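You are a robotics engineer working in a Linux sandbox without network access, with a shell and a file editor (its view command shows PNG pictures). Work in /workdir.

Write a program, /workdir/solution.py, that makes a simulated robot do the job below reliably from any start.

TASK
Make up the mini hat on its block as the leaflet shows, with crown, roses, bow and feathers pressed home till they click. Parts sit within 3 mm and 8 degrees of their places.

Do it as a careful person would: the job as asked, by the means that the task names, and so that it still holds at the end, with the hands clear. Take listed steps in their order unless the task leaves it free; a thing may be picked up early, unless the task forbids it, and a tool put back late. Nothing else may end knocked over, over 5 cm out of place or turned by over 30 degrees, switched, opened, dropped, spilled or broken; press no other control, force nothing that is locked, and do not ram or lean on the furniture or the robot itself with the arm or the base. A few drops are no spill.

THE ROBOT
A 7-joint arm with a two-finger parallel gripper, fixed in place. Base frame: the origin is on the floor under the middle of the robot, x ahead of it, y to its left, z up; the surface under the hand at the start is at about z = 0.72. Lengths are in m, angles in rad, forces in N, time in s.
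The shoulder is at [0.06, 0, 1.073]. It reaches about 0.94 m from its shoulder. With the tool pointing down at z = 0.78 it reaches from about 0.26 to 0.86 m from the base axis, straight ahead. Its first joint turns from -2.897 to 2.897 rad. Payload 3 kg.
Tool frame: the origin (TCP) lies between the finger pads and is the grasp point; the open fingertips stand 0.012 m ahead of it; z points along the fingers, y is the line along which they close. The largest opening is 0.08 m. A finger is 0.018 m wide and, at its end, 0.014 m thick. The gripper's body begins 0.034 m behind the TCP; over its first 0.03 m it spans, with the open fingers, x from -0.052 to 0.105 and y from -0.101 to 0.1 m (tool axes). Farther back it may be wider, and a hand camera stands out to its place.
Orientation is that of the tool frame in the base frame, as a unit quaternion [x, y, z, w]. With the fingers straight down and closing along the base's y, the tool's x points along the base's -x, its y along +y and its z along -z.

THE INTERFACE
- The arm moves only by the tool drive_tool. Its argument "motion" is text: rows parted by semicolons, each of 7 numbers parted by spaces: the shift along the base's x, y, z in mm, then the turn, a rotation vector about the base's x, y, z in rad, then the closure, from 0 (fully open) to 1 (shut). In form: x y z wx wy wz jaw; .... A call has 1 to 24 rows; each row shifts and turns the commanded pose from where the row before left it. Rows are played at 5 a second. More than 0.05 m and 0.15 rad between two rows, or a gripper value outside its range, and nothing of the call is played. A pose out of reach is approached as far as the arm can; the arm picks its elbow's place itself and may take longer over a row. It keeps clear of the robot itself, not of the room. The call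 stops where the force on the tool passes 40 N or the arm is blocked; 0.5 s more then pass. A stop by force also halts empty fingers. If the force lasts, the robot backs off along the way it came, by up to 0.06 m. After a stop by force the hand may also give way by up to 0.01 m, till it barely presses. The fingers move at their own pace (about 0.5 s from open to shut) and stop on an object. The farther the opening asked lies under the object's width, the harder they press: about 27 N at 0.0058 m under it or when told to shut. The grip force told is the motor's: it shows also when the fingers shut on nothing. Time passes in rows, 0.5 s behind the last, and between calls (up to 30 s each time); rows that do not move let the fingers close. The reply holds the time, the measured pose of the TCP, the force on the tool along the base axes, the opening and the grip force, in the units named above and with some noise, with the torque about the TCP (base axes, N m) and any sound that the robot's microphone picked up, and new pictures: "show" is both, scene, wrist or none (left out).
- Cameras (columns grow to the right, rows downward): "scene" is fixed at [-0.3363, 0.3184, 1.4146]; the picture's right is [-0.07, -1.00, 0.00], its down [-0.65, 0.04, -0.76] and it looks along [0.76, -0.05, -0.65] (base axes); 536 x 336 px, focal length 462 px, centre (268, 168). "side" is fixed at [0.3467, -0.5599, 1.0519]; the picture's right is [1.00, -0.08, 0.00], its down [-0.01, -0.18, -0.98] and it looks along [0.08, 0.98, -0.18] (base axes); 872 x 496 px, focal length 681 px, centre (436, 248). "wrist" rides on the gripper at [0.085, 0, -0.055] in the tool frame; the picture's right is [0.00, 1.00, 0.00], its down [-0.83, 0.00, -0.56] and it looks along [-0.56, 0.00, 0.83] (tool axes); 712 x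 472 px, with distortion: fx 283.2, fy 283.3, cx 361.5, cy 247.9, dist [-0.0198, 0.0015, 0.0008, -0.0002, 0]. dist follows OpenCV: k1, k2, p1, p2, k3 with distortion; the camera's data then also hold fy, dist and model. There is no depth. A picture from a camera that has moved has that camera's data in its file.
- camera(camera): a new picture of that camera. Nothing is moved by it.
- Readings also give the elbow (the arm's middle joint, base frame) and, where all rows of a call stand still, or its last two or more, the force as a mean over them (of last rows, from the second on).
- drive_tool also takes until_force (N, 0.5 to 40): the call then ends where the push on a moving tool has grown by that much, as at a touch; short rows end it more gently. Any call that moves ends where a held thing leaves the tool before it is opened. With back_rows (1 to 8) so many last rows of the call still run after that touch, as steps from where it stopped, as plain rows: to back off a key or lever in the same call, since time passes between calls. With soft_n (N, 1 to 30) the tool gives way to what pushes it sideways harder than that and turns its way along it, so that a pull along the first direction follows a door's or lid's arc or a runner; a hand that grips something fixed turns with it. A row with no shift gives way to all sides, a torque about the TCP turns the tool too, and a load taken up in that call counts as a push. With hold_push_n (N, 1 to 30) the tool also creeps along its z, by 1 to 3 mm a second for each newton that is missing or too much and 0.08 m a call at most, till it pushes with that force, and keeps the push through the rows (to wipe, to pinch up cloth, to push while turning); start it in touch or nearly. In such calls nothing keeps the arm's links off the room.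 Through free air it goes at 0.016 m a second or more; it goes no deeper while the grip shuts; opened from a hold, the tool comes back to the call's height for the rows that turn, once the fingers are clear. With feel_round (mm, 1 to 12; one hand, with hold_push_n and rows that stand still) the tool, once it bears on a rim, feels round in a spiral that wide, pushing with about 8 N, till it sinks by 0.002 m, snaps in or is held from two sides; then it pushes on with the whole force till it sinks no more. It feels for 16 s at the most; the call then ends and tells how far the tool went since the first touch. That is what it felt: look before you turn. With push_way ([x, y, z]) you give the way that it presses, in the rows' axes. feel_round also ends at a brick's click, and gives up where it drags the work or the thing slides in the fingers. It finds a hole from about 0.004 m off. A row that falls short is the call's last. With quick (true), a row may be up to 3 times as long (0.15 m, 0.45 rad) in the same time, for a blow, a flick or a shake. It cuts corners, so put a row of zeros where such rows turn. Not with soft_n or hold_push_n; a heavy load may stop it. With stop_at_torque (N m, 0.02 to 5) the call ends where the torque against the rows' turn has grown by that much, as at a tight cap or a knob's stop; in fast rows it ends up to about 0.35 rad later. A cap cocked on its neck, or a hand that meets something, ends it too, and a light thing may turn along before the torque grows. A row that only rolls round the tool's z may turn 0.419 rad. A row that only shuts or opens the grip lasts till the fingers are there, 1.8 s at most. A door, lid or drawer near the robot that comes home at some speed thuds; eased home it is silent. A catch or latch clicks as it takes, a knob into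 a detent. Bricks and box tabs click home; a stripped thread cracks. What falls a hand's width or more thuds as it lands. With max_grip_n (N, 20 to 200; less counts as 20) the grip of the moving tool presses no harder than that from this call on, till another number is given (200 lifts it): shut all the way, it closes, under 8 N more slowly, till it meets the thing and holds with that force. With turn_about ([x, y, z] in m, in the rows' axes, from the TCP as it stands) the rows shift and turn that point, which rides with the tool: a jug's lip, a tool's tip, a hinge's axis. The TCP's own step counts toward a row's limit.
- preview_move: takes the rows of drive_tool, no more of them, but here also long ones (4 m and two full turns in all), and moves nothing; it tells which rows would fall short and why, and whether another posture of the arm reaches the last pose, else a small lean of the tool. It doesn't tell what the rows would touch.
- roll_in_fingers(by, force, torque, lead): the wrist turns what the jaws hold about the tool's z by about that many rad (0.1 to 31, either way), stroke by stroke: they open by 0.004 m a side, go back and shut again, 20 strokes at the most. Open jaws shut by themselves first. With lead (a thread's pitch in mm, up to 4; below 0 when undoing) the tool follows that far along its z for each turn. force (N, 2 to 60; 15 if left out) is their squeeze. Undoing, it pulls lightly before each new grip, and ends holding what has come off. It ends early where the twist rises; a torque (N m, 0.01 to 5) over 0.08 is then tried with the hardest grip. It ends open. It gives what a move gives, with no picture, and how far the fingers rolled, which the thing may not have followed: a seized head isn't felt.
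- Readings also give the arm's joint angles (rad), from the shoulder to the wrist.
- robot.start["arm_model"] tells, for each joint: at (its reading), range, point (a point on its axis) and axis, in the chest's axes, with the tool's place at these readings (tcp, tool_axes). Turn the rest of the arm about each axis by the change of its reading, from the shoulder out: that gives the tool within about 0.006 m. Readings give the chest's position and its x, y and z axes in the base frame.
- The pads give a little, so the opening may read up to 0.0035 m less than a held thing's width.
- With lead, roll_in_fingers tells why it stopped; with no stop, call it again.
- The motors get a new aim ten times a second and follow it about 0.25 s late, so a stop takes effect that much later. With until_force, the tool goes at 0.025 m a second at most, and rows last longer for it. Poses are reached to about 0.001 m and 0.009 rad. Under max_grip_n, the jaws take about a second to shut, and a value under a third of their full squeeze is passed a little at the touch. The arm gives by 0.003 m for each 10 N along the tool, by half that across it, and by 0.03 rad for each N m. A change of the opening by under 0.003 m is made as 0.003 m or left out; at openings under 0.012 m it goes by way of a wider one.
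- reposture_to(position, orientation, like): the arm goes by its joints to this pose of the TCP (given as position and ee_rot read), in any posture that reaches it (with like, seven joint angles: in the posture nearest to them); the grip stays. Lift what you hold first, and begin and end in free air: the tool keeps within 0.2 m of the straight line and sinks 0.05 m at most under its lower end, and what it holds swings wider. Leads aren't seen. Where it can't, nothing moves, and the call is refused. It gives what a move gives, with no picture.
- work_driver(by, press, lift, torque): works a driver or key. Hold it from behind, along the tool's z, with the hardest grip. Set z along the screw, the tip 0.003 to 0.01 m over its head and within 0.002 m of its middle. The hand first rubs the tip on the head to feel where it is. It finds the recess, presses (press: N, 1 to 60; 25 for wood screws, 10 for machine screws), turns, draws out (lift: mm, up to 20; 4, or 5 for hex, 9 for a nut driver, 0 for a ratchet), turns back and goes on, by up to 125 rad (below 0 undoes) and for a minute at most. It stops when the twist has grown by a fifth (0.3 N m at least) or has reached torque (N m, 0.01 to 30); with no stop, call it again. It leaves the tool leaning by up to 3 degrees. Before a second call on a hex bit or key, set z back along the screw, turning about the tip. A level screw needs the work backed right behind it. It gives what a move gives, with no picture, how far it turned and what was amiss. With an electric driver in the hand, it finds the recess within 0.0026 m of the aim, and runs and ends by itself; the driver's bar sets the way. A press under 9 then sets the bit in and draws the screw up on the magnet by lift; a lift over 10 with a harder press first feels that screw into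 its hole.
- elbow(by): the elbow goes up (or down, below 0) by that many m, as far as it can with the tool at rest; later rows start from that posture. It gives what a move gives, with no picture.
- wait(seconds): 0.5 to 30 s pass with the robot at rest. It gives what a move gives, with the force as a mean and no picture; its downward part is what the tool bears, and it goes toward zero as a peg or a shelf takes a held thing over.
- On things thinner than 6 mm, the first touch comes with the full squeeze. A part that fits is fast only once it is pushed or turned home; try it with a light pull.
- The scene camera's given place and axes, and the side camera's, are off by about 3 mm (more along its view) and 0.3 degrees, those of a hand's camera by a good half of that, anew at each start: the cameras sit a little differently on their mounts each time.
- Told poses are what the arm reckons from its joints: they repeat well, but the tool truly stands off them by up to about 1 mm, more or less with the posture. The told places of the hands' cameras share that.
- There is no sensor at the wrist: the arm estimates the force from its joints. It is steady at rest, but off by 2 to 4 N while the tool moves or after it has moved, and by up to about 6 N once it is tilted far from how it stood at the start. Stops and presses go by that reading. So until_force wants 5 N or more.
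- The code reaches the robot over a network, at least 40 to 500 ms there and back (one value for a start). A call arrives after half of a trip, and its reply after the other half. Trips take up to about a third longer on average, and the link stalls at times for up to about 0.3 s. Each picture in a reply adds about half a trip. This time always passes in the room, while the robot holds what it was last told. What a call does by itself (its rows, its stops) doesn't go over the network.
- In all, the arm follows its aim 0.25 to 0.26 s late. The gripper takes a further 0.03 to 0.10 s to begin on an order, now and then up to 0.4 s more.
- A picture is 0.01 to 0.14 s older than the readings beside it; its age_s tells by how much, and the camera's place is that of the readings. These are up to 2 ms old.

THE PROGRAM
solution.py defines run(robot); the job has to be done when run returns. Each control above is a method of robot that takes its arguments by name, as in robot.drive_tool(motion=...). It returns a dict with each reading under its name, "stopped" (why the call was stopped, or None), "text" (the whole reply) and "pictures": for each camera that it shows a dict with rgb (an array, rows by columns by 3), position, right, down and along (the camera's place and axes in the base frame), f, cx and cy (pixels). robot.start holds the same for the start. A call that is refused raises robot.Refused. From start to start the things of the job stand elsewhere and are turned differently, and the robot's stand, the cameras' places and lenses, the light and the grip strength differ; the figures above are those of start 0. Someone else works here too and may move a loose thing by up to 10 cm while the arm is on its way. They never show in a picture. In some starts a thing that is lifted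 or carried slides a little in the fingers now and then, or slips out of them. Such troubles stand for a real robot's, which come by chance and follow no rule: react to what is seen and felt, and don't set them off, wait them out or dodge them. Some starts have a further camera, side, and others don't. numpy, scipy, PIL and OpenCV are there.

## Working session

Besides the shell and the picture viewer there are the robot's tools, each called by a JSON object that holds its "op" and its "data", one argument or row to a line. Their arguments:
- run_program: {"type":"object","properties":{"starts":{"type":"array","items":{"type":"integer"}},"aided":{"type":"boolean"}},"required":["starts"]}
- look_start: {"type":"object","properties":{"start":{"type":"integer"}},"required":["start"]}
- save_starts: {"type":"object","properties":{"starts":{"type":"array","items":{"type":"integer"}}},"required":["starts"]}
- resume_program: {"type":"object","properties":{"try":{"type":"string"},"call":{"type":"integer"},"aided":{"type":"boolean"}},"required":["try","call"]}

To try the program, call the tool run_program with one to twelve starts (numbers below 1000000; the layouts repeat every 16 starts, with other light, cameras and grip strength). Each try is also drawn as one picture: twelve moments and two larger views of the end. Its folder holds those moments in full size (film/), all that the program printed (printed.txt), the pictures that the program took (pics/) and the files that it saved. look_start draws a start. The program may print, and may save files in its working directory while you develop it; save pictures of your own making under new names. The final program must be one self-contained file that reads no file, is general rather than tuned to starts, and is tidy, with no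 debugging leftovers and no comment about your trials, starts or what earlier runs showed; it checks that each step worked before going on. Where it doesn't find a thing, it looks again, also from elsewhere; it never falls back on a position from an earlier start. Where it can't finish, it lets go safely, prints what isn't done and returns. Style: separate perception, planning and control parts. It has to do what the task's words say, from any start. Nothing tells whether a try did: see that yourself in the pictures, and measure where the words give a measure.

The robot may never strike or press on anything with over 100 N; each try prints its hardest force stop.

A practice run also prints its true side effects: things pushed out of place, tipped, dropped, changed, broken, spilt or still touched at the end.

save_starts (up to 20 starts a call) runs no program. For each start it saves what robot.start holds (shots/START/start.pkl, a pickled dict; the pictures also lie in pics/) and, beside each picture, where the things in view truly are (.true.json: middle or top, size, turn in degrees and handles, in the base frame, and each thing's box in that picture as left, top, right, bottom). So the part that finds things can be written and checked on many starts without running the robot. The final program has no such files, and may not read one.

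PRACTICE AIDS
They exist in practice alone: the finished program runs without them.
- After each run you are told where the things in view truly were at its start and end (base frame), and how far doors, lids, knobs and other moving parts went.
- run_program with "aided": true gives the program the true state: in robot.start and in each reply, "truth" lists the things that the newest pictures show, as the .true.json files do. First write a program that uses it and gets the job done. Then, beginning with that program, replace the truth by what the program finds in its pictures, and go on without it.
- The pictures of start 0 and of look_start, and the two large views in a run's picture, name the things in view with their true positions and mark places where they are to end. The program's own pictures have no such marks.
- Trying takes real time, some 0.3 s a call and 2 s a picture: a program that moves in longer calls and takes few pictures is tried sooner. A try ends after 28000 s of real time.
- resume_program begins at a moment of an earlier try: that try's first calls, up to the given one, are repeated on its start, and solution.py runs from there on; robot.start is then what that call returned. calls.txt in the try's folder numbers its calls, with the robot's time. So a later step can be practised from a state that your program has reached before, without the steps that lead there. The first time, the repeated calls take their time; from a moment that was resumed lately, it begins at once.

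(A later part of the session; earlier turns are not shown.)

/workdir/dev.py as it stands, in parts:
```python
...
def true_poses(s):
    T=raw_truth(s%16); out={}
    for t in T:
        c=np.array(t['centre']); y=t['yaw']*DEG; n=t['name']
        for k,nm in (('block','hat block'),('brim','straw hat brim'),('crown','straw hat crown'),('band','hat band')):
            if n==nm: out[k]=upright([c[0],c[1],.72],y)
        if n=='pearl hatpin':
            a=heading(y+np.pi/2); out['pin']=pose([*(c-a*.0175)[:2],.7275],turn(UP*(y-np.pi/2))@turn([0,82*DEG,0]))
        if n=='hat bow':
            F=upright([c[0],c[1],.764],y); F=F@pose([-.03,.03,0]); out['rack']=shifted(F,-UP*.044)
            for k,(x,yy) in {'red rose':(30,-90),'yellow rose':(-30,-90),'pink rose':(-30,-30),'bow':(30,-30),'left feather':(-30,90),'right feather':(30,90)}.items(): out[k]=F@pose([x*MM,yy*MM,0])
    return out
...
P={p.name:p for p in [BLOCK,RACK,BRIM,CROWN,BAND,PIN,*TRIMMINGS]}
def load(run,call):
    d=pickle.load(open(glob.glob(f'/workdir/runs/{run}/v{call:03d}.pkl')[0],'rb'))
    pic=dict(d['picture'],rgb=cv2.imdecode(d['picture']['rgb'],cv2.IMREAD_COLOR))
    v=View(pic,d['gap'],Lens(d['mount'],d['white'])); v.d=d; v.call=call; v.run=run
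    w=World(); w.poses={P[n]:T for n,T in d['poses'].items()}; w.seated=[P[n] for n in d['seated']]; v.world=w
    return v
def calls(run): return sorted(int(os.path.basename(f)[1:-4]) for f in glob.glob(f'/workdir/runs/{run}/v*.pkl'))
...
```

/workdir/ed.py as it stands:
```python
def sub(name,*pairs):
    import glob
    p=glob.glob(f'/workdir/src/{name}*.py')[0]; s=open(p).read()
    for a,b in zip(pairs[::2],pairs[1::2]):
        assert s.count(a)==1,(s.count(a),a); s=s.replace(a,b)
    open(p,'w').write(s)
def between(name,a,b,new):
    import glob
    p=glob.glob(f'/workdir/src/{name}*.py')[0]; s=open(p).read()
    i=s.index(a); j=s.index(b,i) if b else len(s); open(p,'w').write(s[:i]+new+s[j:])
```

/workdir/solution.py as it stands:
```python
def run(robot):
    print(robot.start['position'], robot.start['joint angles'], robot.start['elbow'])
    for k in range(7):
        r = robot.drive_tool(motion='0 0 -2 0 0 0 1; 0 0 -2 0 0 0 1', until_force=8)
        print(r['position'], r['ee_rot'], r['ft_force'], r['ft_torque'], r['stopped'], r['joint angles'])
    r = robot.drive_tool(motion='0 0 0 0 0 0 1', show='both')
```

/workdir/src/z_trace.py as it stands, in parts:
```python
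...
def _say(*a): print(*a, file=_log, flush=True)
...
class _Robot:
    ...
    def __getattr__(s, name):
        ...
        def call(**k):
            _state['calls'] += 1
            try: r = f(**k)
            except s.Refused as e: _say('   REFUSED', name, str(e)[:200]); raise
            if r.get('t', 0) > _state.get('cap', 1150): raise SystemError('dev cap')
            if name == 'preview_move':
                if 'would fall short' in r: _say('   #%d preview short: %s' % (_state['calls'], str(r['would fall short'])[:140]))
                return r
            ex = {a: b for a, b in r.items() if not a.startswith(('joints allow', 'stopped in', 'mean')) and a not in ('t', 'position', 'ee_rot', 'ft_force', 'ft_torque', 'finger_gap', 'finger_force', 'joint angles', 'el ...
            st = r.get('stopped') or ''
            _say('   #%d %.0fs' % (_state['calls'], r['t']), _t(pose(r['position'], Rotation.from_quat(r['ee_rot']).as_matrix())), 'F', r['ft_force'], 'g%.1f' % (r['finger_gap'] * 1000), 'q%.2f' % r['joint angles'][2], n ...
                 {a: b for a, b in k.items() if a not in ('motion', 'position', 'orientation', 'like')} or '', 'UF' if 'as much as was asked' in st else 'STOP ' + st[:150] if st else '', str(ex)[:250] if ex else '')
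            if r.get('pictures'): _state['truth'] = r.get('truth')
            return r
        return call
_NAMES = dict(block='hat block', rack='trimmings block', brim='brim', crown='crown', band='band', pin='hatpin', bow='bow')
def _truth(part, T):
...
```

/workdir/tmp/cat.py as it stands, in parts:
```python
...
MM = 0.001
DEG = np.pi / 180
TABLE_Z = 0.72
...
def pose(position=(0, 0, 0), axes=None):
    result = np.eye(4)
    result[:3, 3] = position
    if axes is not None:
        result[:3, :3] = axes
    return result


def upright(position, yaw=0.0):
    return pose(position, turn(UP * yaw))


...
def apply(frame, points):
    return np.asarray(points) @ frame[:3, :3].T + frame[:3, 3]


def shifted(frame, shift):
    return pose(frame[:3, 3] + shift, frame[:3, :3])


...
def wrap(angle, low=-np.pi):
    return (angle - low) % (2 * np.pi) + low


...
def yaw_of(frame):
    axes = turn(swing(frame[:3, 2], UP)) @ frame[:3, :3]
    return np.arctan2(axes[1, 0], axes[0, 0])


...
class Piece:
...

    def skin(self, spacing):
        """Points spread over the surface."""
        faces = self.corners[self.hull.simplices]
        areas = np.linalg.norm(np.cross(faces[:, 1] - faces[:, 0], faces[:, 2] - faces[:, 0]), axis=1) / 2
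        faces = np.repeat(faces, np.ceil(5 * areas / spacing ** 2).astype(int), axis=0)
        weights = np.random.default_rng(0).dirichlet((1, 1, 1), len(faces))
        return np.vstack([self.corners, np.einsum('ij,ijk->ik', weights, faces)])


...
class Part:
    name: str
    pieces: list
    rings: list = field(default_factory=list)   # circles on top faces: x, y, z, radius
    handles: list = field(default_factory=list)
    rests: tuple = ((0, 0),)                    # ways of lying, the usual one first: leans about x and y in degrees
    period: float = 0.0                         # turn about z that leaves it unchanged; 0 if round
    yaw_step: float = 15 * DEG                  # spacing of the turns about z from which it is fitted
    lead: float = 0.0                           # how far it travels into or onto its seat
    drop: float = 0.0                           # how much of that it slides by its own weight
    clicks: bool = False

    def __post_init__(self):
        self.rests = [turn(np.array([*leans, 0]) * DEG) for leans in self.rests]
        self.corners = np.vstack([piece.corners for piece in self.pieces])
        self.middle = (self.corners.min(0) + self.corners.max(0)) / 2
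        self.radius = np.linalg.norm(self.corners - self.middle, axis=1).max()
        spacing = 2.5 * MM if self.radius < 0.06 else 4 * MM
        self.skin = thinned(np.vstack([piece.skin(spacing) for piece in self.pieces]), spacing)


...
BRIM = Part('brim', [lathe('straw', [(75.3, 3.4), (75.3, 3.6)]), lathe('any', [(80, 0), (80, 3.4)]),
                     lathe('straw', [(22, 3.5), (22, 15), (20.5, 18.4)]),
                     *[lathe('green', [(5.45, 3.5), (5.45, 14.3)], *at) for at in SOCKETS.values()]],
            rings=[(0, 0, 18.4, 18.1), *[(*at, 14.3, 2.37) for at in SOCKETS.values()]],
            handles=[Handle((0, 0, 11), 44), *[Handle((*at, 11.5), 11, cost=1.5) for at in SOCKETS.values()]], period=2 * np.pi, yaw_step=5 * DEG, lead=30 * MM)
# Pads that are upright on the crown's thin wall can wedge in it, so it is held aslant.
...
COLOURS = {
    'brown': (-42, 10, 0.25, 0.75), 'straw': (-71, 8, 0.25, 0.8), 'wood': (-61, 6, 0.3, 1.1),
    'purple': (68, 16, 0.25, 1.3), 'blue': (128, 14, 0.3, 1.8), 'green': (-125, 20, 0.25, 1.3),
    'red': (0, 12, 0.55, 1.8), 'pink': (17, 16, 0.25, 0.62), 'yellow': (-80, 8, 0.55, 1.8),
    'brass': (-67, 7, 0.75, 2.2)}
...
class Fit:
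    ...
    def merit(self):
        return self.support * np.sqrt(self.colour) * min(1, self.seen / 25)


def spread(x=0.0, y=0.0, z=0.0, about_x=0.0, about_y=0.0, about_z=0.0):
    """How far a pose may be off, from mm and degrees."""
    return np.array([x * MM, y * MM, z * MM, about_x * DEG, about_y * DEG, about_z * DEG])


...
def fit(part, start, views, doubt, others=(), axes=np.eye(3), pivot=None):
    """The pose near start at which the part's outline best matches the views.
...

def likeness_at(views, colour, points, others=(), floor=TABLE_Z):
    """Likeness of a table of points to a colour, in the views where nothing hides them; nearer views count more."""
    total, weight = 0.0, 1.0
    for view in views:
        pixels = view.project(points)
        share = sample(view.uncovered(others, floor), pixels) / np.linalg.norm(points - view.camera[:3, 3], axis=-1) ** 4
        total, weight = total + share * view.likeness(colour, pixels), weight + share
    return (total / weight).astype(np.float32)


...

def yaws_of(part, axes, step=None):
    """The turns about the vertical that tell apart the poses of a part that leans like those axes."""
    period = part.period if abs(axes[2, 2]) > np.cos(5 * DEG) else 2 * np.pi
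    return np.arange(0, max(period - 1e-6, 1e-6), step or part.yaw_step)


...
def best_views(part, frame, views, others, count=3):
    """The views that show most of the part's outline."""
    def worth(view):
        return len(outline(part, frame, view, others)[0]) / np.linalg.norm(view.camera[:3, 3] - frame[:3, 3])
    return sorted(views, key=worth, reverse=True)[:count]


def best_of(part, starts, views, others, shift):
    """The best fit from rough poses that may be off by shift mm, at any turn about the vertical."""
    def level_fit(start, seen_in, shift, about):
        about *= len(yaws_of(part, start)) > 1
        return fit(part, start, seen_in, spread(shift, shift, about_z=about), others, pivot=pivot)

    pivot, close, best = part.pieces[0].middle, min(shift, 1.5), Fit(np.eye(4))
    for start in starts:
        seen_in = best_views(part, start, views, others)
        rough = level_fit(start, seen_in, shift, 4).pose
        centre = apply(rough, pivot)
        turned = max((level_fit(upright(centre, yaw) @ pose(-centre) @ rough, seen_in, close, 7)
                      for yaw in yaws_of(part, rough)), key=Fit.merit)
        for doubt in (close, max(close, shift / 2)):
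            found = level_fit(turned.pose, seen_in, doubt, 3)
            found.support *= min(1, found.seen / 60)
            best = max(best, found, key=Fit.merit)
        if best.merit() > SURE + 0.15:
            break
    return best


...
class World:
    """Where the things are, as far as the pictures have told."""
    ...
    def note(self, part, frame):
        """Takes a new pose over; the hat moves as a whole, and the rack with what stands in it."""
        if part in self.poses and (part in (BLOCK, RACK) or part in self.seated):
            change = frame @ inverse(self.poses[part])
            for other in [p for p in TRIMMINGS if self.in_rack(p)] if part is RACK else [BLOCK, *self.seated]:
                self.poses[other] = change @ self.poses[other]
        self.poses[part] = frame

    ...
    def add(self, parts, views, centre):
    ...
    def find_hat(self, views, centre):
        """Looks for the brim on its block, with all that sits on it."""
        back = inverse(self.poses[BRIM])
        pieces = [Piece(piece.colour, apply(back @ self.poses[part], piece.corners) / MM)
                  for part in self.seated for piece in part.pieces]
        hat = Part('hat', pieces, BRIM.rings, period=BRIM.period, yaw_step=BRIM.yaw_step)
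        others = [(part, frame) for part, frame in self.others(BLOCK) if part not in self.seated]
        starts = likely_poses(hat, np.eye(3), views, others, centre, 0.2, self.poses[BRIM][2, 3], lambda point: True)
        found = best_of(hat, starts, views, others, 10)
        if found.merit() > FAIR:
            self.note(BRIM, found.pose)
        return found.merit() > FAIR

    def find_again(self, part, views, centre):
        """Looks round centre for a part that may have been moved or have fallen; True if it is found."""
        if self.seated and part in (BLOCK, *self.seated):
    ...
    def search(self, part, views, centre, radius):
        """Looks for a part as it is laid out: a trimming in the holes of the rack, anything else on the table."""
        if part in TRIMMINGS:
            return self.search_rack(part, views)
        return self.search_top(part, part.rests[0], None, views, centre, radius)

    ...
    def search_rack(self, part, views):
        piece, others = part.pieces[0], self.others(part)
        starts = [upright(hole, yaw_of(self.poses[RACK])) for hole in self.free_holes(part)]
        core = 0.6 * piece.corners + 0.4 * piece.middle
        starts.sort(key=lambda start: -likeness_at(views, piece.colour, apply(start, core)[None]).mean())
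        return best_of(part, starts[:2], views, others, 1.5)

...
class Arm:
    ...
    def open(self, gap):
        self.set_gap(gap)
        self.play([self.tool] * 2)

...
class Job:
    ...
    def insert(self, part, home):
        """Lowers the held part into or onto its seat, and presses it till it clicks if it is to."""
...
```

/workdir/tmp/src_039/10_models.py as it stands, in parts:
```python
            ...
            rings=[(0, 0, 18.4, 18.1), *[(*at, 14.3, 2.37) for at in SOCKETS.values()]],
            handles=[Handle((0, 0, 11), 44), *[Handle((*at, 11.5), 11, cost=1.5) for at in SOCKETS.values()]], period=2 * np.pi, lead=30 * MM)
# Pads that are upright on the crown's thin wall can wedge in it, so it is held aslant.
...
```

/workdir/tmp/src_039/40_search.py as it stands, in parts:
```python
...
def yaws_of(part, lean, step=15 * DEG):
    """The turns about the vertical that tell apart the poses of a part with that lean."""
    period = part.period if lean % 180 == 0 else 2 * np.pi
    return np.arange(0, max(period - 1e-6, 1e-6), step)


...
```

```bash
cd /workdir && cat > tmp/by3.py <<'E'
import sys; sys.path.insert(0,'/workdir')
from dev import *
def scores(part,frame,views,others):
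    marks=[p for p in part.pieces if p.colour in COLOURS and np.linalg.norm(p.middle[:2])>0.04]
    yaws=np.arange(0,360,2)*DEG
    return yaws,sum(likeness_at(views,p.colour,np.array([apply(frame@upright((0,0,0),y),0.6*p.corners+0.4*p.middle) for y in yaws]),others,frame[2,3]).mean(1) for p in marks)
runs=[os.path.basename(r) for r in sorted(glob.glob('/workdir/runs/0[34][3593]_*')) if os.path.exists(r+'/log.txt')]
runs=[r for r in runs if r[:3] in ('033','035','039','043')]
for run in runs[int(sys.argv[1])::2]:
    s=int(run.split('start')[1]); TP=true_poses(s); T=TP['brim']
    vs=[load(run,c) for c in calls(run)[:14]]
    others=[(P[n],TP[n]) for n in ('rack','block')]
    seen=best_views(BRIM,T,vs,others)
    rough=fit(BRIM,T,seen,spread(3,3,about_z=1),others,pivot=BRIM.pieces[0].middle).pose
    out=run
    for V in (seen,vs):
        t=time.time(); y,sc=scores(BRIM,rough,V,others); y=wrap(y)/DEG
        out+=' | best %.0f %.2f false %.2f (%.1fs)'%(y[sc.argmax()],sc.max(),sc[abs(y)>10].max(),time.time()-t)
    print(out,flush=True)
E
(python tmp/by3.py 0 > tmp/o0 & python tmp/by3.py 1 > tmp/o1; wait); cat tmp/o0 tmp/o1
```

```text
033_start36 | best 0 3.57 false 3.04 (0.1s) | best 0 4.20 false 3.53 (0.5s)
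033_start42 | best 0 4.83 false 4.10 (0.1s) | best 0 5.03 false 4.21 (0.5s)
033_start46 | best 0 4.12 false 3.49 (0.1s) | best 0 4.57 false 3.77 (0.5s)
035_start48 | best 0 5.36 false 4.54 (0.1s) | best 0 5.35 false 4.53 (0.5s)
035_start55 | best 0 3.51 false 3.03 (0.1s) | best 0 4.09 false 3.42 (0.5s)
035_start60 | best 0 2.07 false 1.84 (0.1s) | best 0 1.63 false 1.45 (0.6s)
039_start64 | best 0 5.48 false 4.63 (0.1s) | best 0 5.49 false 4.64 (0.6s)
039_start67 | best 0 4.64 false 3.81 (0.1s) | best 0 4.67 false 3.84 (0.5s)
039_start72 | best 0 4.94 false 4.19 (0.1s) | best 0 5.00 false 4.23 (0.5s)
043_start114 | best 0 5.13 false 4.26 (0.1s) | best 0 4.98 false 4.13 (0.5s)
043_start117 | best 0 5.16 false 4.36 (0.1s) | best 0 5.10 false 4.31 (0.6s)
043_start122 | best 0 4.31 false 3.69 (0.1s) | best 0 4.62 false 3.86 (0.5s)
033_start37 | best 0 5.27 false 4.45 (0.1s) | best 0 5.11 false 4.31 (0.6s)
033_start43 | best 0 3.96 false 3.36 (0.1s) | best 0 4.45 false 3.68 (0.5s)
033_start47 | best 0 4.99 false 4.17 (0.1s) | best 0 5.02 false 4.20 (0.6s)
035_start50 | best 0 4.30 false 3.55 (0.1s) | best 0 4.13 false 3.40 (0.5s)
035_start57 | best 0 4.74 false 4.09 (0.1s) | best 0 4.21 false 3.62 (0.5s)
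035_start61 | best 0 4.44 false 3.73 (0.1s) | best 0 4.62 false 3.87 (0.5s)
039_start65 | best 0 3.40 false 2.90 (0.1s) | best 0 3.94 false 3.35 (0.5s)
039_start70 | best 0 3.54 false 2.99 (0.1s) | best 0 4.32 false 3.59 (0.5s)
039_start73 | best 0 4.87 false 4.18 (0.1s) | best 0 4.50 false 3.85 (0.6s)
043_start116 | best 0 4.03 false 3.43 (0.1s) | best 0 4.47 false 3.74 (0.5s)
043_start119 | best 0 2.85 false 2.45 (0.1s) | best 0 3.54 false 2.98 (0.5s)
043_start123 | best 0 4.42 false 3.75 (0.1s) | best 0 4.90 false 4.09 (0.5s)
```

```bash
cd /workdir && python - <<'E'
from ed import *
sub('10',"    yaw_step: float = 15 * DEG                  # spacing of the turns about z from which it is fitted\n","",
"period=2 * np.pi, yaw_step=5 * DEG, lead=30 * MM)","period=2 * np.pi, lead=30 * MM)",
"""    def skin(self, spacing):""","""    def core(self):
        \"\"\"Points well inside.\"\"\"
        return 0.6 * self.corners + 0.4 * self.middle

    def skin(self, spacing):""")
sub('40',"def yaws_of(part, axes, step=None):","def yaws_of(part, axes, step=15 * DEG):",
"max(period - 1e-6, 1e-6), step or part.yaw_step)","max(period - 1e-6, 1e-6), step)",
"period=BRIM.period, yaw_step=BRIM.yaw_step)","period=BRIM.period)",
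"def likeness_at(views, colour, points, others=(), floor=TABLE_Z):","def likeness_at(views, colour, points, others=(), floor=TABLE_Z, unseen=0.0):",
"    total, weight = 0.0, 1.0\n","    total, weight = unseen, 1.0\n",
"def best_of(part, starts, views, others, shift):",'''def likely_turns(part, frame, views, others):
    """The pose turned about the vertical in all ways, or, if it has marks like the brim's sockets, onto their colours."""
    centre = apply(frame, part.pieces[0].middle)
    marks = [piece for piece in part.pieces if piece.colour in COLOURS and np.linalg.norm(piece.middle[:2]) > 0.04]
    turns = [upright(centre, yaw) @ pose(-centre) @ frame for yaw in yaws_of(part, frame, (2 if marks else 15) * DEG)]
    if not marks:
        return turns
    agreement = sum(likeness_at(views, mark.colour, np.array([apply(turned, mark.core()) for turned in turns]),
                                others, frame[2, 3], unseen=0.3).mean(1) for mark in marks)
    return [turns[np.argmax(agreement)]]


def best_of(part, starts, views, others, shift):''',
"""        centre = apply(rough, pivot)
        turned = max((level_fit(upright(centre, yaw) @ pose(-centre) @ rough, seen_in, close, 7)
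                      for yaw in yaws_of(part, rough)), key=Fit.merit)
""","""        turned = max((level_fit(frame, seen_in, close, 7) for frame in likely_turns(part, rough, views, others)),
                     key=Fit.merit)
""",
"""        core = 0.6 * piece.corners + 0.4 * piece.middle
""","","apply(start, core)[None]","apply(start, piece.core())[None]")
E
cat > tmp/by4.py <<'E'
import sys; sys.path.insert(0,'/workdir')
from dev import *
runs=[os.path.basename(r) for r in sorted(glob.glob('/workdir/runs/0[34][3593]_*')) if os.path.exists(r+'/log.txt')]
runs=[r for r in runs if r[:3] in ('033','035','039','043')]
for run in runs[int(sys.argv[1])::2]:
    s=int(run.split('start')[1]); TP=true_poses(s); T=TP['brim']
    vs=[load(run,c) for c in calls(run)[:14]]
    w=World(); w.poses={P[n]:TP[n] for n in ('rack','block')}
    t=time.time(); f=w.search(BRIM,vs,np.array([.3,.4,.72]),0.55)
    print(run,'m%.2f'%f.merit(),((f.pose-T)[:2,3]*1000).round(1),'yaw err %.1f'%(wrap(yaw_of(f.pose)-yaw_of(T))/DEG),'%.1fs'%(time.time()-t),flush=True)
E
(python tmp/by4.py 0 > tmp/o0 & sleep 1; python tmp/by4.py 1 > tmp/o1; wait); cat tmp/o0 tmp/o1; grep -l "pin: the hat has been moved" runs/0*/log.txt
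```

```text
033_start36 m0.66 [-0.2  0.6] yaw err -0.2 4.4s
033_start42 m0.75 [-1.   0.9] yaw err 0.4 4.4s
033_start46 m0.72 [-0.1 -0. ] yaw err -0.2 4.2s
035_start48 m0.70 [1.1 1.5] yaw err 0.3 4.1s
035_start55 m0.58 [0.2 1.7] yaw err 0.3 4.2s
035_start60 m0.46 [-0.2  2.2] yaw err -0.2 3.8s
039_start64 m0.73 [1.7 0.7] yaw err -0.2 4.5s
039_start67 m0.67 [0.4 1. ] yaw err 0.3 4.7s
039_start72 m0.77 [0.6 1.3] yaw err -0.3 4.6s
043_start114 m0.72 [-0.1 -0.3] yaw err 0.1 4.9s
043_start117 m0.72 [-1.5 -1.4] yaw err -0.4 4.9s
043_start122 m0.69 [-0.7  1.2] yaw err 0.4 4.9s
033_start37 m0.77 [-0.9 -2. ] yaw err -0.5 4.6s
033_start43 m0.68 [1.7 0.7] yaw err -0.1 4.3s
033_start47 m0.77 [-0.3 -0.6] yaw err -0.3 4.6s
035_start50 m0.58 [0.4 0.5] yaw err -0.1 4.4s
035_start57 m0.67 [0.3 1.1] yaw err -0.4 4.1s
035_start61 m0.68 [1.1 3.3] yaw err -0.1 4.0s
039_start65 m0.62 [0.1 1. ] yaw err 0.5 4.5s
039_start70 m0.60 [ 0.9 -0.4] yaw err -0.0 4.4s
039_start73 m0.74 [-0.1  1.4] yaw err -0.2 5.1s
043_start116 m0.67 [ 2.  -0.1] yaw err -0.3 5.2s
043_start119 m0.50 [-0.3  1.6] yaw err 0.1 4.7s
043_start123 m0.72 [-0.5  1.5] yaw err 0.2 4.4s
runs/024_start7/log.txt
runs/035_start55/log.txt
```

```bash
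cd /workdir && grep -n -B8 -A14 "pin: the hat has been moved" runs/035_start55/log.txt | grep -v "   #" | cut -c1-170; grep -n "confirm \(block\|brim\|crown\|band\|rack\|pin\|.*rose\|bow\|.*feather\) False" runs/0{33,35,39,43}_*/log.txt | cut -c1-190
```

```text
553-  confirm rack False [588.0 240.3 720.1 y-23.8 t0.0] m0.42(s0.45 c0.86 n334) err(-1.0 0.3 0.1) true y-24 t0 (0.3s)
554-  search pin [415.9 243.6 727.7 y-39.9 t81.5] m0.46 (5.0s)
560-  search pin [416.0 244.8 727.7 y-39.0 t81.5] m0.70 (1.0s)
561:!! pin: the hat has been moved
562-> mount pin
563-  plan pin cost 4.6 h[0. 0. 0.] grip [-4.  0.  8.] at [416.9 244.0 736.8 y-73 l37] to [379.8 385.7 815.4 y63 l45] (0.7s)
564-> take pin
568-  confirm pin True [416.8 244.6 727.7 y-38.2 t81.5] m0.66(s0.68 c0.94 n78) err(0.2 0.3 0.1) true y55 t82 (0.1s)
575-  held pin m0.64(s0.71 c0.81 n90) d[-0.4 -0.6 -0.1] r[-0.  -0.6  0.7]; m0.68(s0.76 c0.81 n89) d[-1.6 -0.6  0.6] r[-0.2 -3.6  0.5]; err(0.4 -0.6 -0.1) true y53 t82
runs/035_start55/log.txt:53:  confirm rack False [587.9 239.9 720.1 y156.2 t0.0] m0.40(s0.45 c0.78 n356) err(-1.1 -0.1 0.1) true y-24 t0 (0.3s)
runs/035_start55/log.txt:474:  confirm crown False [375.6 399.0 752.3 y53.5 t0.5] m0.43(s0.46 c0.87 n84) err(-0.4 3.8 0.3) true y6 t0 (0.1s)
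runs/035_start55/log.txt:553:  confirm rack False [588.0 240.3 720.1 y-23.8 t0.0] m0.42(s0.45 c0.86 n334) err(-1.0 0.3 0.1) true y-24 t0 (0.3s)
runs/035_start60/log.txt:105:  confirm block False [468.4 466.0 720.0 y0.0 t0.0] m0.43(s0.47 c0.83 n100) err(0.4 1.0 -0.0) true y-92 t0 (0.1s)
runs/035_start60/log.txt:333:  confirm yellow rose False [406.0 265.9 764.1 y-107.8 t0.0] m0.06(s0.15 c0.19 n54) err(-2.0 -23.1 0.1) true y-119 t0 (0.1s)
runs/039_start64/log.txt:148:  confirm band False [287.0 571.5 720.0 y0.0 t0.0] m0.00(s0.02 c0.00 n230) err(112.0 -2.5 0.7) true y63 t0 (0.2s)
runs/039_start73/log.txt:393:  confirm pin False [-128.7 547.1 729.7 y-157.5 t81.4] m0.25(s0.27 c0.83 n83) err(-0.8 10.8 2.0) true y-97 t82 (0.1s)
runs/043_start119/log.txt:98:  confirm pin False [417.9 242.7 728.0 y-39.0 t81.4] m0.32(s0.36 c0.81 n60) err(-2.5 -4.5 0.4) true y34 t82 (0.1s)
runs/043_start119/log.txt:136:  confirm block False [376.3 409.8 720.0 y0.0 t0.0] m0.14(s0.21 c0.41 n30) err(-54.7 -15.2 -0.0) true y130 t0 (0.1s)
runs/043_start119/log.txt:550:  confirm brim False [431.6 426.6 748.5 y35.5 t0.3] m0.00(s0.25 c0.00 n240) err(-75.4 151.7 -6.3) true y125 t27 (0.2s)
runs/043_start119/log.txt:667:  confirm red rose False [607.2 340.4 764.0 y155.5 t0.0] m0.00(s0.25 c0.00 n57) err(57.1 115.4 -0.0) true y-19 t2 (0.1s)
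runs/043_start119/log.txt:691:  confirm red rose False [591.3 135.8 777.7 y137.5 t90.0] m0.28(s0.34 c0.65 n56) err(6.6 -5.9 8.7) true y-24 t0 (0.1s)
runs/043_start119/log.txt:759:  confirm brim False [431.7 425.2 748.4 y33.3 t0.3] m0.00(s0.23 c0.00 n227) err(-75.3 150.2 -6.4) true y125 t27 (0.1s)
runs/043_start122/log.txt:394:  confirm pin False [154.5 546.4 727.6 y138.5 t81.5] m0.27(s0.29 c0.89 n87) err(4.5 4.0 -0.1) true y-147 t82 (0.1s)
```

```bash
cd /workdir && sed -n 474,552p runs/035_start55/log.txt | grep "wrist\|>\|find\|search" | cut -c1-130 | head -30; cat > tmp/fh.py <<'E'
import sys; sys.path.insert(0,'/workdir')
from dev import *
def test(run,cs):
    vs=[load(run,c) for c in cs]; w=vs[0].world; T=w.poses[BRIM].copy()
    w.note(BRIM,shifted(T,(0.05,-0.05,0))@upright((0,0,0),1.0))
    t=time.time(); r=w.find_hat(vs,w.poses[BRIM][:3,3]); F=w.poses[BRIM]
    print(run,cs,len(w.seated),r,((F-T)[:3,3]*1000).round(1),'yaw %.1f'%(wrap(yaw_of(F)-yaw_of(T))/DEG),'%.1fs'%(time.time()-t),flush=True)
for run in sys.argv[1:]:
    L=open(glob.glob(f'/workdir/runs/{run}')[0]+'/log.txt').read().split('\n')
    import re
    last=None; cs=[]
    for l in L:
        m=re.match(r'   #(\d+).*wrist',l)
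        if m: last=int(m.group(1))
        if l.startswith('  confirm_seated'): cs.append(last)
    for c,n in zip(cs,range(20)):
        # the view after the release, with the world as it was at the next view
        nxt=[k for k in calls(run) if k>c]
        if not nxt: continue
        v=load(run,c); w=load(run,nxt[0]).world; T=w.poses[BRIM].copy()
        if BRIM not in w.seated: continue
        w.note(BRIM,shifted(T,(0.05,-0.05,0))@upright((0,0,0),1.0))
        t=time.time(); r=w.find_hat([v],w.poses[BRIM][:3,3]); F=w.poses[BRIM]
        print(run,c,len(w.seated),r,((F-T)[:3,3]*1000).round(1),'yaw %.1f'%(wrap(yaw_of(F)-yaw_of(T))/DEG),'%.1fs'%(time.time()-t),flush=True)
E
(python tmp/fh.py 043_start114 > tmp/o0 & sleep 1; python tmp/fh.py 035_start55 > tmp/o1; wait); cat tmp/o0 tmp/o1
```

```text
> set_down
> release
> find crown
   #364 636s [333.5 340.6 944.9 y0 l0] F [-0.5, -1.8, 0.2] g21.4 q0.11  {'show': 'wrist'}  
   #367 640s [412.2 333.9 944.5 y78 l0] F [-1.6, -1.0, -0.2] g21.4 q0.01  {'show': 'wrist'}  
   #370 646s [309.4 417.3 944.8 y-78 l0] F [0.4, -1.7, 0.5] g21.4 q0.18  {'show': 'wrist'}  
  search crown [0.0 0.0 0.0 y0.0 t0.0] m0.00 (0.2s)
   #374 651s [524.8 211.4 912.1 y-0 l0] F [0.1, -0.3, 0.3] g21.4 q-0.09  {'show': 'wrist'}  
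   #377 654s [594.9 171.1 911.6 y77 l0] F [-1.3, -0.5, 0.2] g21.4 q0.00  {'show': 'wrist'}  
   #380 660s [540.1 288.7 912.5 y-76 l0] F [-2.0, -1.4, -0.8] g21.4 q-0.24  {'show': 'wrist'}  
  search crown [0.0 0.0 0.0 y0.0 t0.0] m0.00 (0.2s)
   #384 666s [331.9 339.2 918.8 y-0 l1] F [-0.7, -0.4, 0.6] g21.4 q0.02  {'show': 'wrist'}  
   #387 670s [413.0 334.2 919.7 y78 l0] F [-0.6, -0.8, 1.0] g21.4 q-0.04  {'show': 'wrist'}  
   #390 676s [310.1 416.1 920.1 y-78 l0] F [-0.7, -0.4, 0.5] g21.4 q0.06  {'show': 'wrist'}  
  search crown [0.0 0.0 0.0 y0.0 t0.0] m0.00 (0.2s)
> survey
   #394 682s [180.1 434.2 1060.1 y-0 l0] F [-0.3, -0.9, -0.1] g21.4 q0.07  {'show': 'wrist'}  
   #397 685s [275.2 394.6 1060.0 y0 l0] F [0.3, 0.1, -0.5] g21.4 q-0.02  {'show': 'wrist'}  
   #400 688s [358.5 336.9 1060.5 y0 l0] F [-2.1, 0.0, 0.4] g21.4 q-0.12  {'show': 'wrist'}  
   #403 690s [427.0 260.9 1059.8 y0 l0] F [-0.8, 0.5, 0.9] g21.4 q-0.25  {'show': 'wrist'}  
   #406 693s [475.9 172.0 1059.9 y-0 l0] F [-1.4, -1.3, 0.3] g21.4 q-0.34  {'show': 'wrist'}  
> withdraw
   #411 698s [503.7 74.0 1059.8 y0 l0] F [-0.5, 0.0, 0.1] g21.4 q-0.17  {'show': 'wrist'}  
   #414 701s [509.1 -27.6 1059.9 y0 l0] F [-1.1, 0.2, 1.0] g21.4 q-0.27  {'show': 'wrist'}  
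   #417 703s [579.0 -32.0 1060.5 y-0 l28] F [0.3, -1.6, -1.3] g21.4 q-0.26  {'show': 'wrist'}  
   #420 706s [572.4 84.9 1059.4 y-0 l28] F [0.9, -1.2, -0.5] g21.4 q-0.17  {'show': 'wrist'}  
   #423 709s [541.7 198.1 1060.1 y0 l28] F [0.4, -1.1, -0.6] g21.4 q-0.07  {'show': 'wrist'}  
   #426 711s [483.0 301.4 1060.4 y-0 l28] F [1.1, -1.4, 0.1] g21.4 q0.02  {'show': 'wrist'}  
   #429 714s [405.2 389.2 1060.6 y0 l28] F [0.4, -0.8, 0.0] g21.4 q0.12  {'show': 'wrist'}  
   #432 716s [308.8 456.9 1059.3 y-0 l28] F [1.1, -0.5, -0.1] g21.4 q0.21  {'show': 'wrist'}  
043_start114 84 1 True [ 0.   0.1 -0. ] yaw 0.0 1.0s
043_start114 105 2 True [0.1 0.1 0. ] yaw -0.3 1.0s
043_start114 125 3 True [-0.  -0.4  0. ] yaw -49.8 1.4s
043_start114 146 4 True [0.2 0.4 0. ] yaw -50.6 2.8s
043_start114 168 4 True [-0.   0.5 -0. ] yaw -50.0 2.4s
043_start114 178 5 True [ 0.7 -0.4  0. ] yaw 149.9 1.5s
043_start114 200 6 False [ 50. -50.   0.] yaw 57.3 1.8s
043_start114 227 7 True [ 0.1 -1.6  0. ] yaw -0.2 2.3s
043_start114 250 8 True [-0.   0.3  0. ] yaw -0.4 2.6s
043_start114 278 9 True [-1.1 -0.1 -0. ] yaw -1.1 3.5s
035_start55 107 1 True [-0.1  0.5 -0. ] yaw 0.0 1.4s
035_start55 126 2 True [-0.1 -0.1 -0. ] yaw 49.9 1.0s
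035_start55 171 3 False [ 50. -50.   0.] yaw 57.3 1.3s
035_start55 197 4 False [ 50. -50.   0.] yaw 57.3 2.1s
035_start55 217 4 False [ 50. -50.   0.] yaw 57.3 2.4s
035_start55 227 5 True [ 0.7 -0.6  0. ] yaw 0.2 2.4s
035_start55 250 5 False [ 50. -50.   0.] yaw 57.3 1.3s
035_start55 261 6 True [ 0.7 -1.1  0. ] yaw -0.2 1.6s
035_start55 281 7 True [-0.3 -0.6 -0. ] yaw 0.8 3.1s
035_start55 303 8 True [-0.4 -0.3 -0. ] yaw -0.0 2.1s
035_start55 336 9 False [ 50. -50.   0.] yaw 57.3 1.7s
```

```bash
cd /workdir && python - <<'E'
import sys; sys.path.insert(0,'/workdir')
from dev import *
import re
# moved things: compare the truth in views with the layout's start
for d in sorted(glob.glob('/workdir/runs/0[234]*_start*')):
    run=os.path.basename(d); s=int(run.split('start')[1]); cs=calls(run)
    if len(cs)<25: continue
    first={}; done=set(); prev=None
    for c in cs:
        D=pickle.load(open(f'{d}/v{c:03d}.pkl','rb'))
        for t in D.get('truth') or []:
            n=t['name']
            if n not in ('hat block','trimmings block','straw hat brim','hat band','straw hat crown','pearl hatpin') or n in done: continue
            if D.get('held') and D['held'] in n.replace('hatpin','pin'): done.add(n); continue
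            if n not in first: first[n]=t; continue
            e=np.array(t['centre'])-first[n]['centre']
            if np.linalg.norm(e)>0.012:
                print(run,c,n,(e*1000).round(),'turn',t['yaw']-first[n]['yaw'],'held',D.get('held'),'seated',len(D['seated'])); done.add(n)
E
```

```text
020_start6 62 straw hat brim [ 23. -89.   0.] turn 1.0 held None seated 0
024_start11 73 straw hat brim [-56.  56.   0.] turn -1.0 held None seated 0
024_start14 67 straw hat brim [-60.  33.   0.] turn -1.0 held None seated 0
024_start5 71 straw hat brim [-16.  81.   0.] turn 0.0 held None seated 0
024_start7 338 pearl hatpin [-8. 29.  0.] turn -70.0 held None seated 9
026_start23 89 straw hat brim [ 18. -79.   0.] turn -1.0 held None seated 0
026_start23 156 hat block [16. -2.  0.] turn 0.0 held None seated 0
035_start60 217 trimmings block [-2.  3. 20.] turn -1.0 held pink rose seated 4
039_start64 122 hat band [-100.    9.    0.] turn 0.0 held None seated 2
041_start7 97 straw hat brim [52. 39.  0.] turn 0.0 held None seated 0
042_start10 79 straw hat brim [-7. 85.  0.] turn 0.0 held None seated 0
043_start119 78 hat block [54. 27.  0.] turn -2.0 held None seated 0
```

```bash
cd /workdir && python - <<'E'
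from ed import *
sub('40',"""        found = best_of(hat, starts, views, others, 10)
        if found.merit() > FAIR:
""","""        found = best_of(hat, starts, views, others, 10)
        # Hidden sockets leave the turn in doubt; then the hat more likely has only been pushed aside.
        pushed = fit(hat, pose(found.pose[:3, 3], self.poses[BRIM][:3, :3]), views, spread(2, 2, about_z=4), others)
        if pushed.merit() > found.merit() - 0.08:
            found = pushed
        if found.merit() > FAIR:
""")
E
(python tmp/fh.py 043_start114 > tmp/o0 & sleep 1; python tmp/fh.py 035_start55 > tmp/o1; wait); cat src/t_inject.py; cat > src/t_shift.py <<'E'


# ---- development: wrong beliefs, as after a move ----
_SHIFTS = {'crown': ('crown', (0.06, 0.05)), 'red rose': ('rack', (-0.05, 0.06)), 'pink rose': ('brim', (0.07, -0.04)),
           'right feather': ('brim', (-0.03, -0.07)), 'pin': ('pin', (0.03, -0.08))}
_mount0 = Job.mount
def _mount1(s, part):
    if part.name in _SHIFTS:
        name, d = _SHIFTS.pop(part.name)
        p = next(q for q in s.world.poses if q.name == name)
        _say('INJECT', name, d)
        s.world.note(p, shifted(s.world.poses[p], (*d, 0)))
    return _mount0(s, part)
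Job.mount = _mount1
E
cat src/[0-9]*.py src/z_trace.py src/t_shift.py > solution.py; sed -i "s/_state.get('cap', 1150)/_state.get('cap', 1500)/" solution.py
```

```text
_state['cap'] = 2200
_line_up, _dropped = Job.line_up, set()
def _dropping_line_up(self, part):
    arm = self.arm
    rng = np.random.default_rng(int(abs(self.origin[0, 3]) * 1e5))
    if part in _VICTIMS and part not in _dropped:
        _dropped.add(part)
        tool = arm.tool
        goal = shifted(tool, UP * rng.uniform(0.0, 0.03) + heading(rng.uniform(0, 6.3)) * rng.uniform(0.003, 0.025))
        if part not in FEATHERS: goal[:3, :3] = turn(heading(rng.uniform(0, 6.3)) * rng.uniform(0.05, 0.25)) @ goal[:3, :3]
        with suppress(Trouble): arm.move(goal)
        _say('DROP', part.name)
        arm.robot.drive_tool(motion=';'.join(['0 0 0 0 0 0 %.3f' % max(0, 1 - (arm.gap + 0.008) / 0.08)] * 4))
        arm.play([arm.tool] * 4)
    return _line_up(self, part)
Job.line_up = _dropping_line_up
_VICTIMS = [CROWN, BOW, FEATHERS[1], PIN]
```

{"op": "run_program", "data": {
  "starts": [119,124,125,126],
  "aided": true
}}

```text
start 119: the program ran to its end; ended at 1393 s after 842 calls; force stops 0; side effects: none; picture: runs/045_start119/film.png
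truly, at the start (base frame, m): hat block middle [0.377, 0.398, 0.749], turned 132.0 degrees; straw hat brim middle [0.218, 0.556, 0.729], turned 54.0 degrees; hat band middle [0.387, 0.744, 0.726], turned -93.0 degrees; pearl hatpin middle [0.407, 0.293, 0.725], turned 115.0 degrees; straw hat crown middle [0.489, 0.537, 0.743], turned -49.0 degrees; hat feather middle [0.604, 0.332, 0.799], turned -24.0 degrees; hat rose middle [0.58, 0.146, 0.769], turned -24.0 degrees; hat rose middle [0.55, 0.225, 0.769], turned -24.0 degrees; hat rose middle [0.525, 0.17, 0.769], turned -24.0 degrees; hat bow middle [0.605, 0.201, 0.768], turned -24.0 degrees; hat feather middle [0.659, 0.308, 0.799], turned -24.0 degrees; trimmings block middle [0.589, 0.24, 0.742], turned -24.0 degrees
truly, at the end (base frame, m): hat block middle [0.369, 0.385, 0.749], turned 135.0 degrees; straw hat brim middle [0.368, 0.385, 0.757], turned 48.0 degrees; hat band middle [0.368, 0.386, 0.759], turned -129.0 degrees; pearl hatpin middle [0.406, 0.258, 0.725], turned 34.0 degrees; straw hat crown middle [0.368, 0.385, 0.775], turned 44.0 degrees; hat feather middle [0.604, 0.332, 0.799], turned -24.0 degrees; hat rose middle [0.58, 0.146, 0.769], turned -24.0 degrees; hat rose middle [0.552, 0.216, 0.773], turned -4.0 degrees; hat rose middle [0.526, 0.17, 0.769], turned -24.0 degrees; hat bow middle [0.605, 0.2, 0.768], turned -24.0 degrees; hat feather middle [0.659, 0.307, 0.799], turned -24.0 degrees; trimmings block middle [0.589, 0.24, 0.742], turned -24.0 degrees; mini hat leaflet middle [0.647, 0.603, 0.853], turned -43.0 degrees
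crown: the hand has no way to take it
red rose: it did not click
red rose: it did not click
red rose: it did not click
red rose: it does not go home
red rose: it did not click
red rose: it did not click
red rose: it did not click
red rose: it does not go home
red rose: it did not click
red rose: it did not click
red rose: it did not click
red rose: it does not go home
red rose: it did not click
red rose: it did not click
red rose: it did not click
red rose: it does not go home
red rose: its tip did not find the hole
red rose: it did not click
red rose: it did not click
red rose: it does not go home
red rose: its tip did not find the hole
red rose: it did not click
red rose: it did not click
red rose: it did not click
red rose: it does not go home
Stopped: gave up on the red rose. Not done: red rose, pink rose, yellow rose, bow, left feather, right feather, pin

start 124: the program ran to its end; ended at 487 s after 232 calls; force stops 2, the hardest at 44 N; side effects: none; picture: runs/045_start124/film.png
truly, at the start (base frame, m): hat block middle [0.468, 0.465, 0.749], turned -92.0 degrees; straw hat brim middle [0.556, 0.719, 0.729], turned -8.0 degrees; hat band middle [0.636, 0.472, 0.726], turned -19.0 degrees; pearl hatpin middle [0.64, 0.316, 0.725], turned 160.0 degrees; straw hat crown middle [0.375, 0.61, 0.743], turned 63.0 degrees; hat feather middle [0.573, 0.2, 0.799], turned -108.0 degrees; hat rose middle [0.385, 0.204, 0.769], turned -108.0 degrees; hat rose middle [0.461, 0.243, 0.769], turned -108.0 degrees; hat rose middle [0.404, 0.261, 0.769], turned -108.0 degrees; hat bow middle [0.442, 0.186, 0.768], turned -108.0 degrees; hat feather middle [0.555, 0.143, 0.799], turned -108.0 degrees; trimmings block middle [0.48, 0.206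, 0.742], turned -108.0 degrees
truly, at the end (base frame, m): hat block middle [0.468, 0.464, 0.749], turned -92.0 degrees; straw hat brim middle [0.468, 0.464, 0.757], turned 20.0 degrees; hat band middle [0.636, 0.472, 0.726], turned -19.0 degrees; pearl hatpin middle [0.64, 0.316, 0.725], turned 160.0 degrees; straw hat crown middle [0.375, 0.612, 0.743], turned 62.0 degrees; hat feather middle [0.573, 0.2, 0.799], turned -108.0 degrees; hat rose middle [0.385, 0.204, 0.769], turned -108.0 degrees; hat rose middle [0.461, 0.243, 0.769], turned -108.0 degrees; hat rose middle [0.404, 0.261, 0.769], turned -108.0 degrees; hat bow middle [0.442, 0.186, 0.768], turned -108.0 degrees; hat feather middle [0.555, 0.143, 0.799], turned -108.0 degrees; little balloon middle [0.415, 0.86, 0.763], turned -90.0 degrees; little balloon middle [0.475, 0.86, 0.763], turned -90.0 degrees; little balloon middle [0.535, 0.86, 0.763], turned -90.0 degrees; brass pole middle [0.415, 0.922, 0.788], turned -90.0 degrees; brass pole middle [0.475, 0.922, 0.788], turned -90.0 degrees
crown: the hat has been moved
crown: the fingers met something on the way down
crown: the fingers met something on the way down
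crown: the fingers met something on the way down
crown: the fingers met something on the way down
crown: the hand was stopped on its way
crown: the hand was stopped on its way
Stopped: gave up on the crown. Not done: crown, band, red rose, pink rose, yellow rose, bow, left feather, right feather, pin

start 125: the program ran to its end; ended at 965 s after 468 calls; force stops 0; side effects: none; picture: runs/045_start125/film.png
truly, at the start (base frame, m): hat block middle [0.529, 0.336, 0.749], turned 113.0 degrees; straw hat brim middle [0.273, 0.527, 0.729], turned 136.0 degrees; hat band middle [0.393, 0.62, 0.726], turned -99.0 degrees; pearl hatpin middle [0.799, 0.259, 0.725], turned -156.0 degrees; straw hat crown middle [0.646, 0.394, 0.743], turned 141.0 degrees; hat feather middle [0.709, 0.277, 0.799], turned -39.0 degrees; hat rose middle [0.636, 0.104, 0.769], turned -39.0 degrees; hat rose middle [0.628, 0.188, 0.769], turned -39.0 degrees; hat rose middle [0.59, 0.141, 0.769], turned -39.0 degrees; hat bow middle [0.674, 0.15, 0.768], turned -39.0 degrees; hat feather middle [0.756, 0.239, 0.799], turned -39.0 degrees; little balloon middle [0.109, 0.619, 0.763], turned -45.0 degrees; little balloon middle [0.152, 0.661, 0.763], turned -45.0 degrees; brass pole middle [0.066, 0.663, 0.788], turned -45.0 degrees; brass pole middle [0.108, 0.705, 0.788], turned -45.0 degrees; little balloon middle [0.194, 0.704, 0.763], turned -45.0 degrees
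truly, at the end (base frame, m): hat block middle [0.529, 0.336, 0.749], turned 113.0 degrees; straw hat brim middle [0.529, 0.337, 0.757], turned 34.0 degrees; hat band middle [0.529, 0.337, 0.759], turned -125.0 degrees; pearl hatpin middle [0.799, 0.259, 0.725], turned -156.0 degrees; straw hat crown middle [0.529, 0.337, 0.775], turned 160.0 degrees; hat feather middle [0.483, 0.342, 0.798], turned 35.0 degrees; hat rose middle [0.495, 0.297, 0.767], turned 34.0 degrees; hat rose middle [0.537, 0.285, 0.767], turned 37.0 degrees; hat rose middle [0.574, 0.31, 0.767], turned 35.0 degrees; hat bow middle [0.578, 0.354, 0.766], turned -146.0 degrees; hat feather middle [0.803, 0.199, 0.723], turned -105.0 degrees; trimmings block middle [0.67, 0.192, 0.742], turned -39.0 degrees; mini hat leaflet middle [0.685, 0.572, 0.853], turned -45.0 degrees
crown: the hand has no way to take it
pink rose: the hat has been moved
pink rose: it has slid in the fingers
right feather: the hat has been moved
right feather: the hand has no way to take it
right feather: the hand has no way to take it
right feather: the hand has no way to take it
right feather: the hand has no way to take it
right feather: the hand has no way to take it
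right feather: the hand has no way to take it
Stopped: gave up on the right feather. Not done: right feather, pin

start 126: the program crashed; ended at 1506 s after 793 calls; force stops 0; side effects: ht pin on the floor; picture: runs/045_start126/film.png
truly, at the start (base frame, m): hat block middle [0.582, 0.368, 0.749], turned -116.0 degrees; straw hat brim middle [0.355, 0.467, 0.729], turned -43.0 degrees; hat band middle [0.522, 0.527, 0.726], turned 48.0 degrees; pearl hatpin middle [0.816, 0.162, 0.725], turned 176.0 degrees; straw hat crown middle [0.732, 0.395, 0.743], turned 149.0 degrees; hat feather middle [0.745, 0.253, 0.799], turned -48.0 degrees; hat rose middle [0.647, 0.093, 0.769], turned -48.0 degrees; hat rose middle [0.651, 0.178, 0.769], turned -48.0 degrees; hat rose middle [0.607, 0.138, 0.769], turned -48.0 degrees; hat bow middle [0.692, 0.134, 0.768], turned -48.0 degrees; hat feather middle [0.785, 0.209, 0.799], turned -48.0 degrees; little balloon middle [0.18, 0.619, 0.763], turned -45.0 degrees; little balloon middle [0.223, 0.661, 0.763], turned -45.0 degrees; little balloon middle [0.265, 0.704, 0.763], turned -45.0 degrees; brass pole middle [0.136, 0.663, 0.788], turned -45.0 degrees; brass pole middle [0.179, 0.705, 0.788], turned -45.0 degrees
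truly, at the end (base frame, m): hat block middle [0.581, 0.368, 0.749], turned -116.0 degrees; straw hat brim middle [0.58, 0.368, 0.757], turned -11.0 degrees; hat band middle [0.58, 0.368, 0.759], turned -38.0 degrees; straw hat crown middle [0.58, 0.368, 0.775], turned -147.0 degrees; hat feather middle [0.676, 0.116, 0.803], turned -6.0 degrees; hat rose middle [0.528, 0.364, 0.767], turned 65.0 degrees; hat rose middle [0.55, 0.326, 0.767], turned 168.0 degrees; hat rose middle [0.593, 0.318, 0.767], turned -11.0 degrees; hat bow middle [0.627, 0.346, 0.766], turned 167.0 degrees; hat feather middle [0.826, 0.189, 0.799], turned -58.0 degrees; trimmings block middle [0.728, 0.175, 0.742], turned -59.0 degrees
  job.work()
    ~~~~~~~~^^
  File "solution.py", line 1426, in work
    self.attempt(self.mount, part)
    ~~~~~~~~~~~~^^^^^^^^^^^^^^^^^^
  File "solution.py", line 1434, in attempt
    return step(part)
  File "solution.py", line 1837, in _mount1
    return _mount0(s, part)
  File "solution.py", line 1783, in g
    t0 = _tm.process_time(); r = f(s, *a, **k)
                                 ~^^^^^^^^^^^^
  File "solution.py", line 1647, in mount
    self.stage(part)
    ~~~~~~~~~~^^^^^^
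  File "solution.py", line 1783, in g
    t0 = _tm.process_time(); r = f(s, *a, **k)
                                 ~^^^^^^^^^^^^
  File "solution.py", line 1636, in stage
    self.find(part)
    ~~~~~~~~~^^^^^^
  File "solution.py", line 1783, in g
    t0 = _tm.process_time(); r = f(s, *a, **k)
                                 ~^^^^^^^^^^^^
  File "solution.py", line 1532, in find
    if self.look_for(part, [np.minimum(place, (1, 1, TABLE_Z + 0.05)) for place in places], 3):
       ~~~~~~~~~~~~~^^^^^^^^^^^^^^^^^^^^^^^^^^^^^^^^^^^^^^^^^^^^^^^^^^^^^^^^^^^^^^^^^^^^^^^^^^
  File "solution.py", line 1524, in look_for
    if found_at(place) or part in hunches and found_at(hunches.pop(part)):
       ~~~~~~~~^^^^^^^
  File "solution.py", line 1518, in found_at
    views = self.look_round(place, count, part)
  File "solution.py", line 1507, in look_round
    self.straighten()
    ~~~~~~~~~~~~~~~^^
  File "solution.py", line 1478, in straighten
    self.withdraw()
    ~~~~~~~~~~~~~^^
  File "solution.py", line 1783, in g
    t0 = _tm.process_time(); r = f(s, *a, **k)
                                 ~^^^^^^^^^^^^
  File "solution.py", line 1474, in withdraw
    self.rise(np.clip(SURVEY_Z - self.arm.tool[2, 3], 0, 0.1))
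    ~~~~~~~~~^^^^^^^^^^^^^^^^^^^^^^^^^^^^^^^^^^^^^^^^^^^^^^^^^
  File "solution.py", line 1469, in rise
    self.arm.move(shifted(self.arm.tool, UP * height), 0.015)
    ~~~~~~~~~~~~~^^^^^^^^^^^^^^^^^^^^^^^^^^^^^^^^^^^^^^^^^^^^
  File "solution.py", line 1359, in move
    if self.play(glide(self.tool, goal, step)):
       ~~~~~~~~~^^^^^^^^^^^^^^^^^^^^^^^^^^^^^^
  File "solution.py", line 1328, in play
    self.reply = self.robot.drive_tool(motion=self.motion(tools), **options)
                 ~~~~~~~~~~~~~~~~~~~~~^^^^^^^^^^^^^^^^^^^^^^^^^^^^^^^^^^^^^^
  File "solution.py", line 1761, in call
    if r.get('t', 0) > _state.get('cap', 1500): raise SystemError('dev cap')
                                                ^^^^^^^^^^^^^^^^^^^^^^^^^^^^
SystemError: dev cap
```

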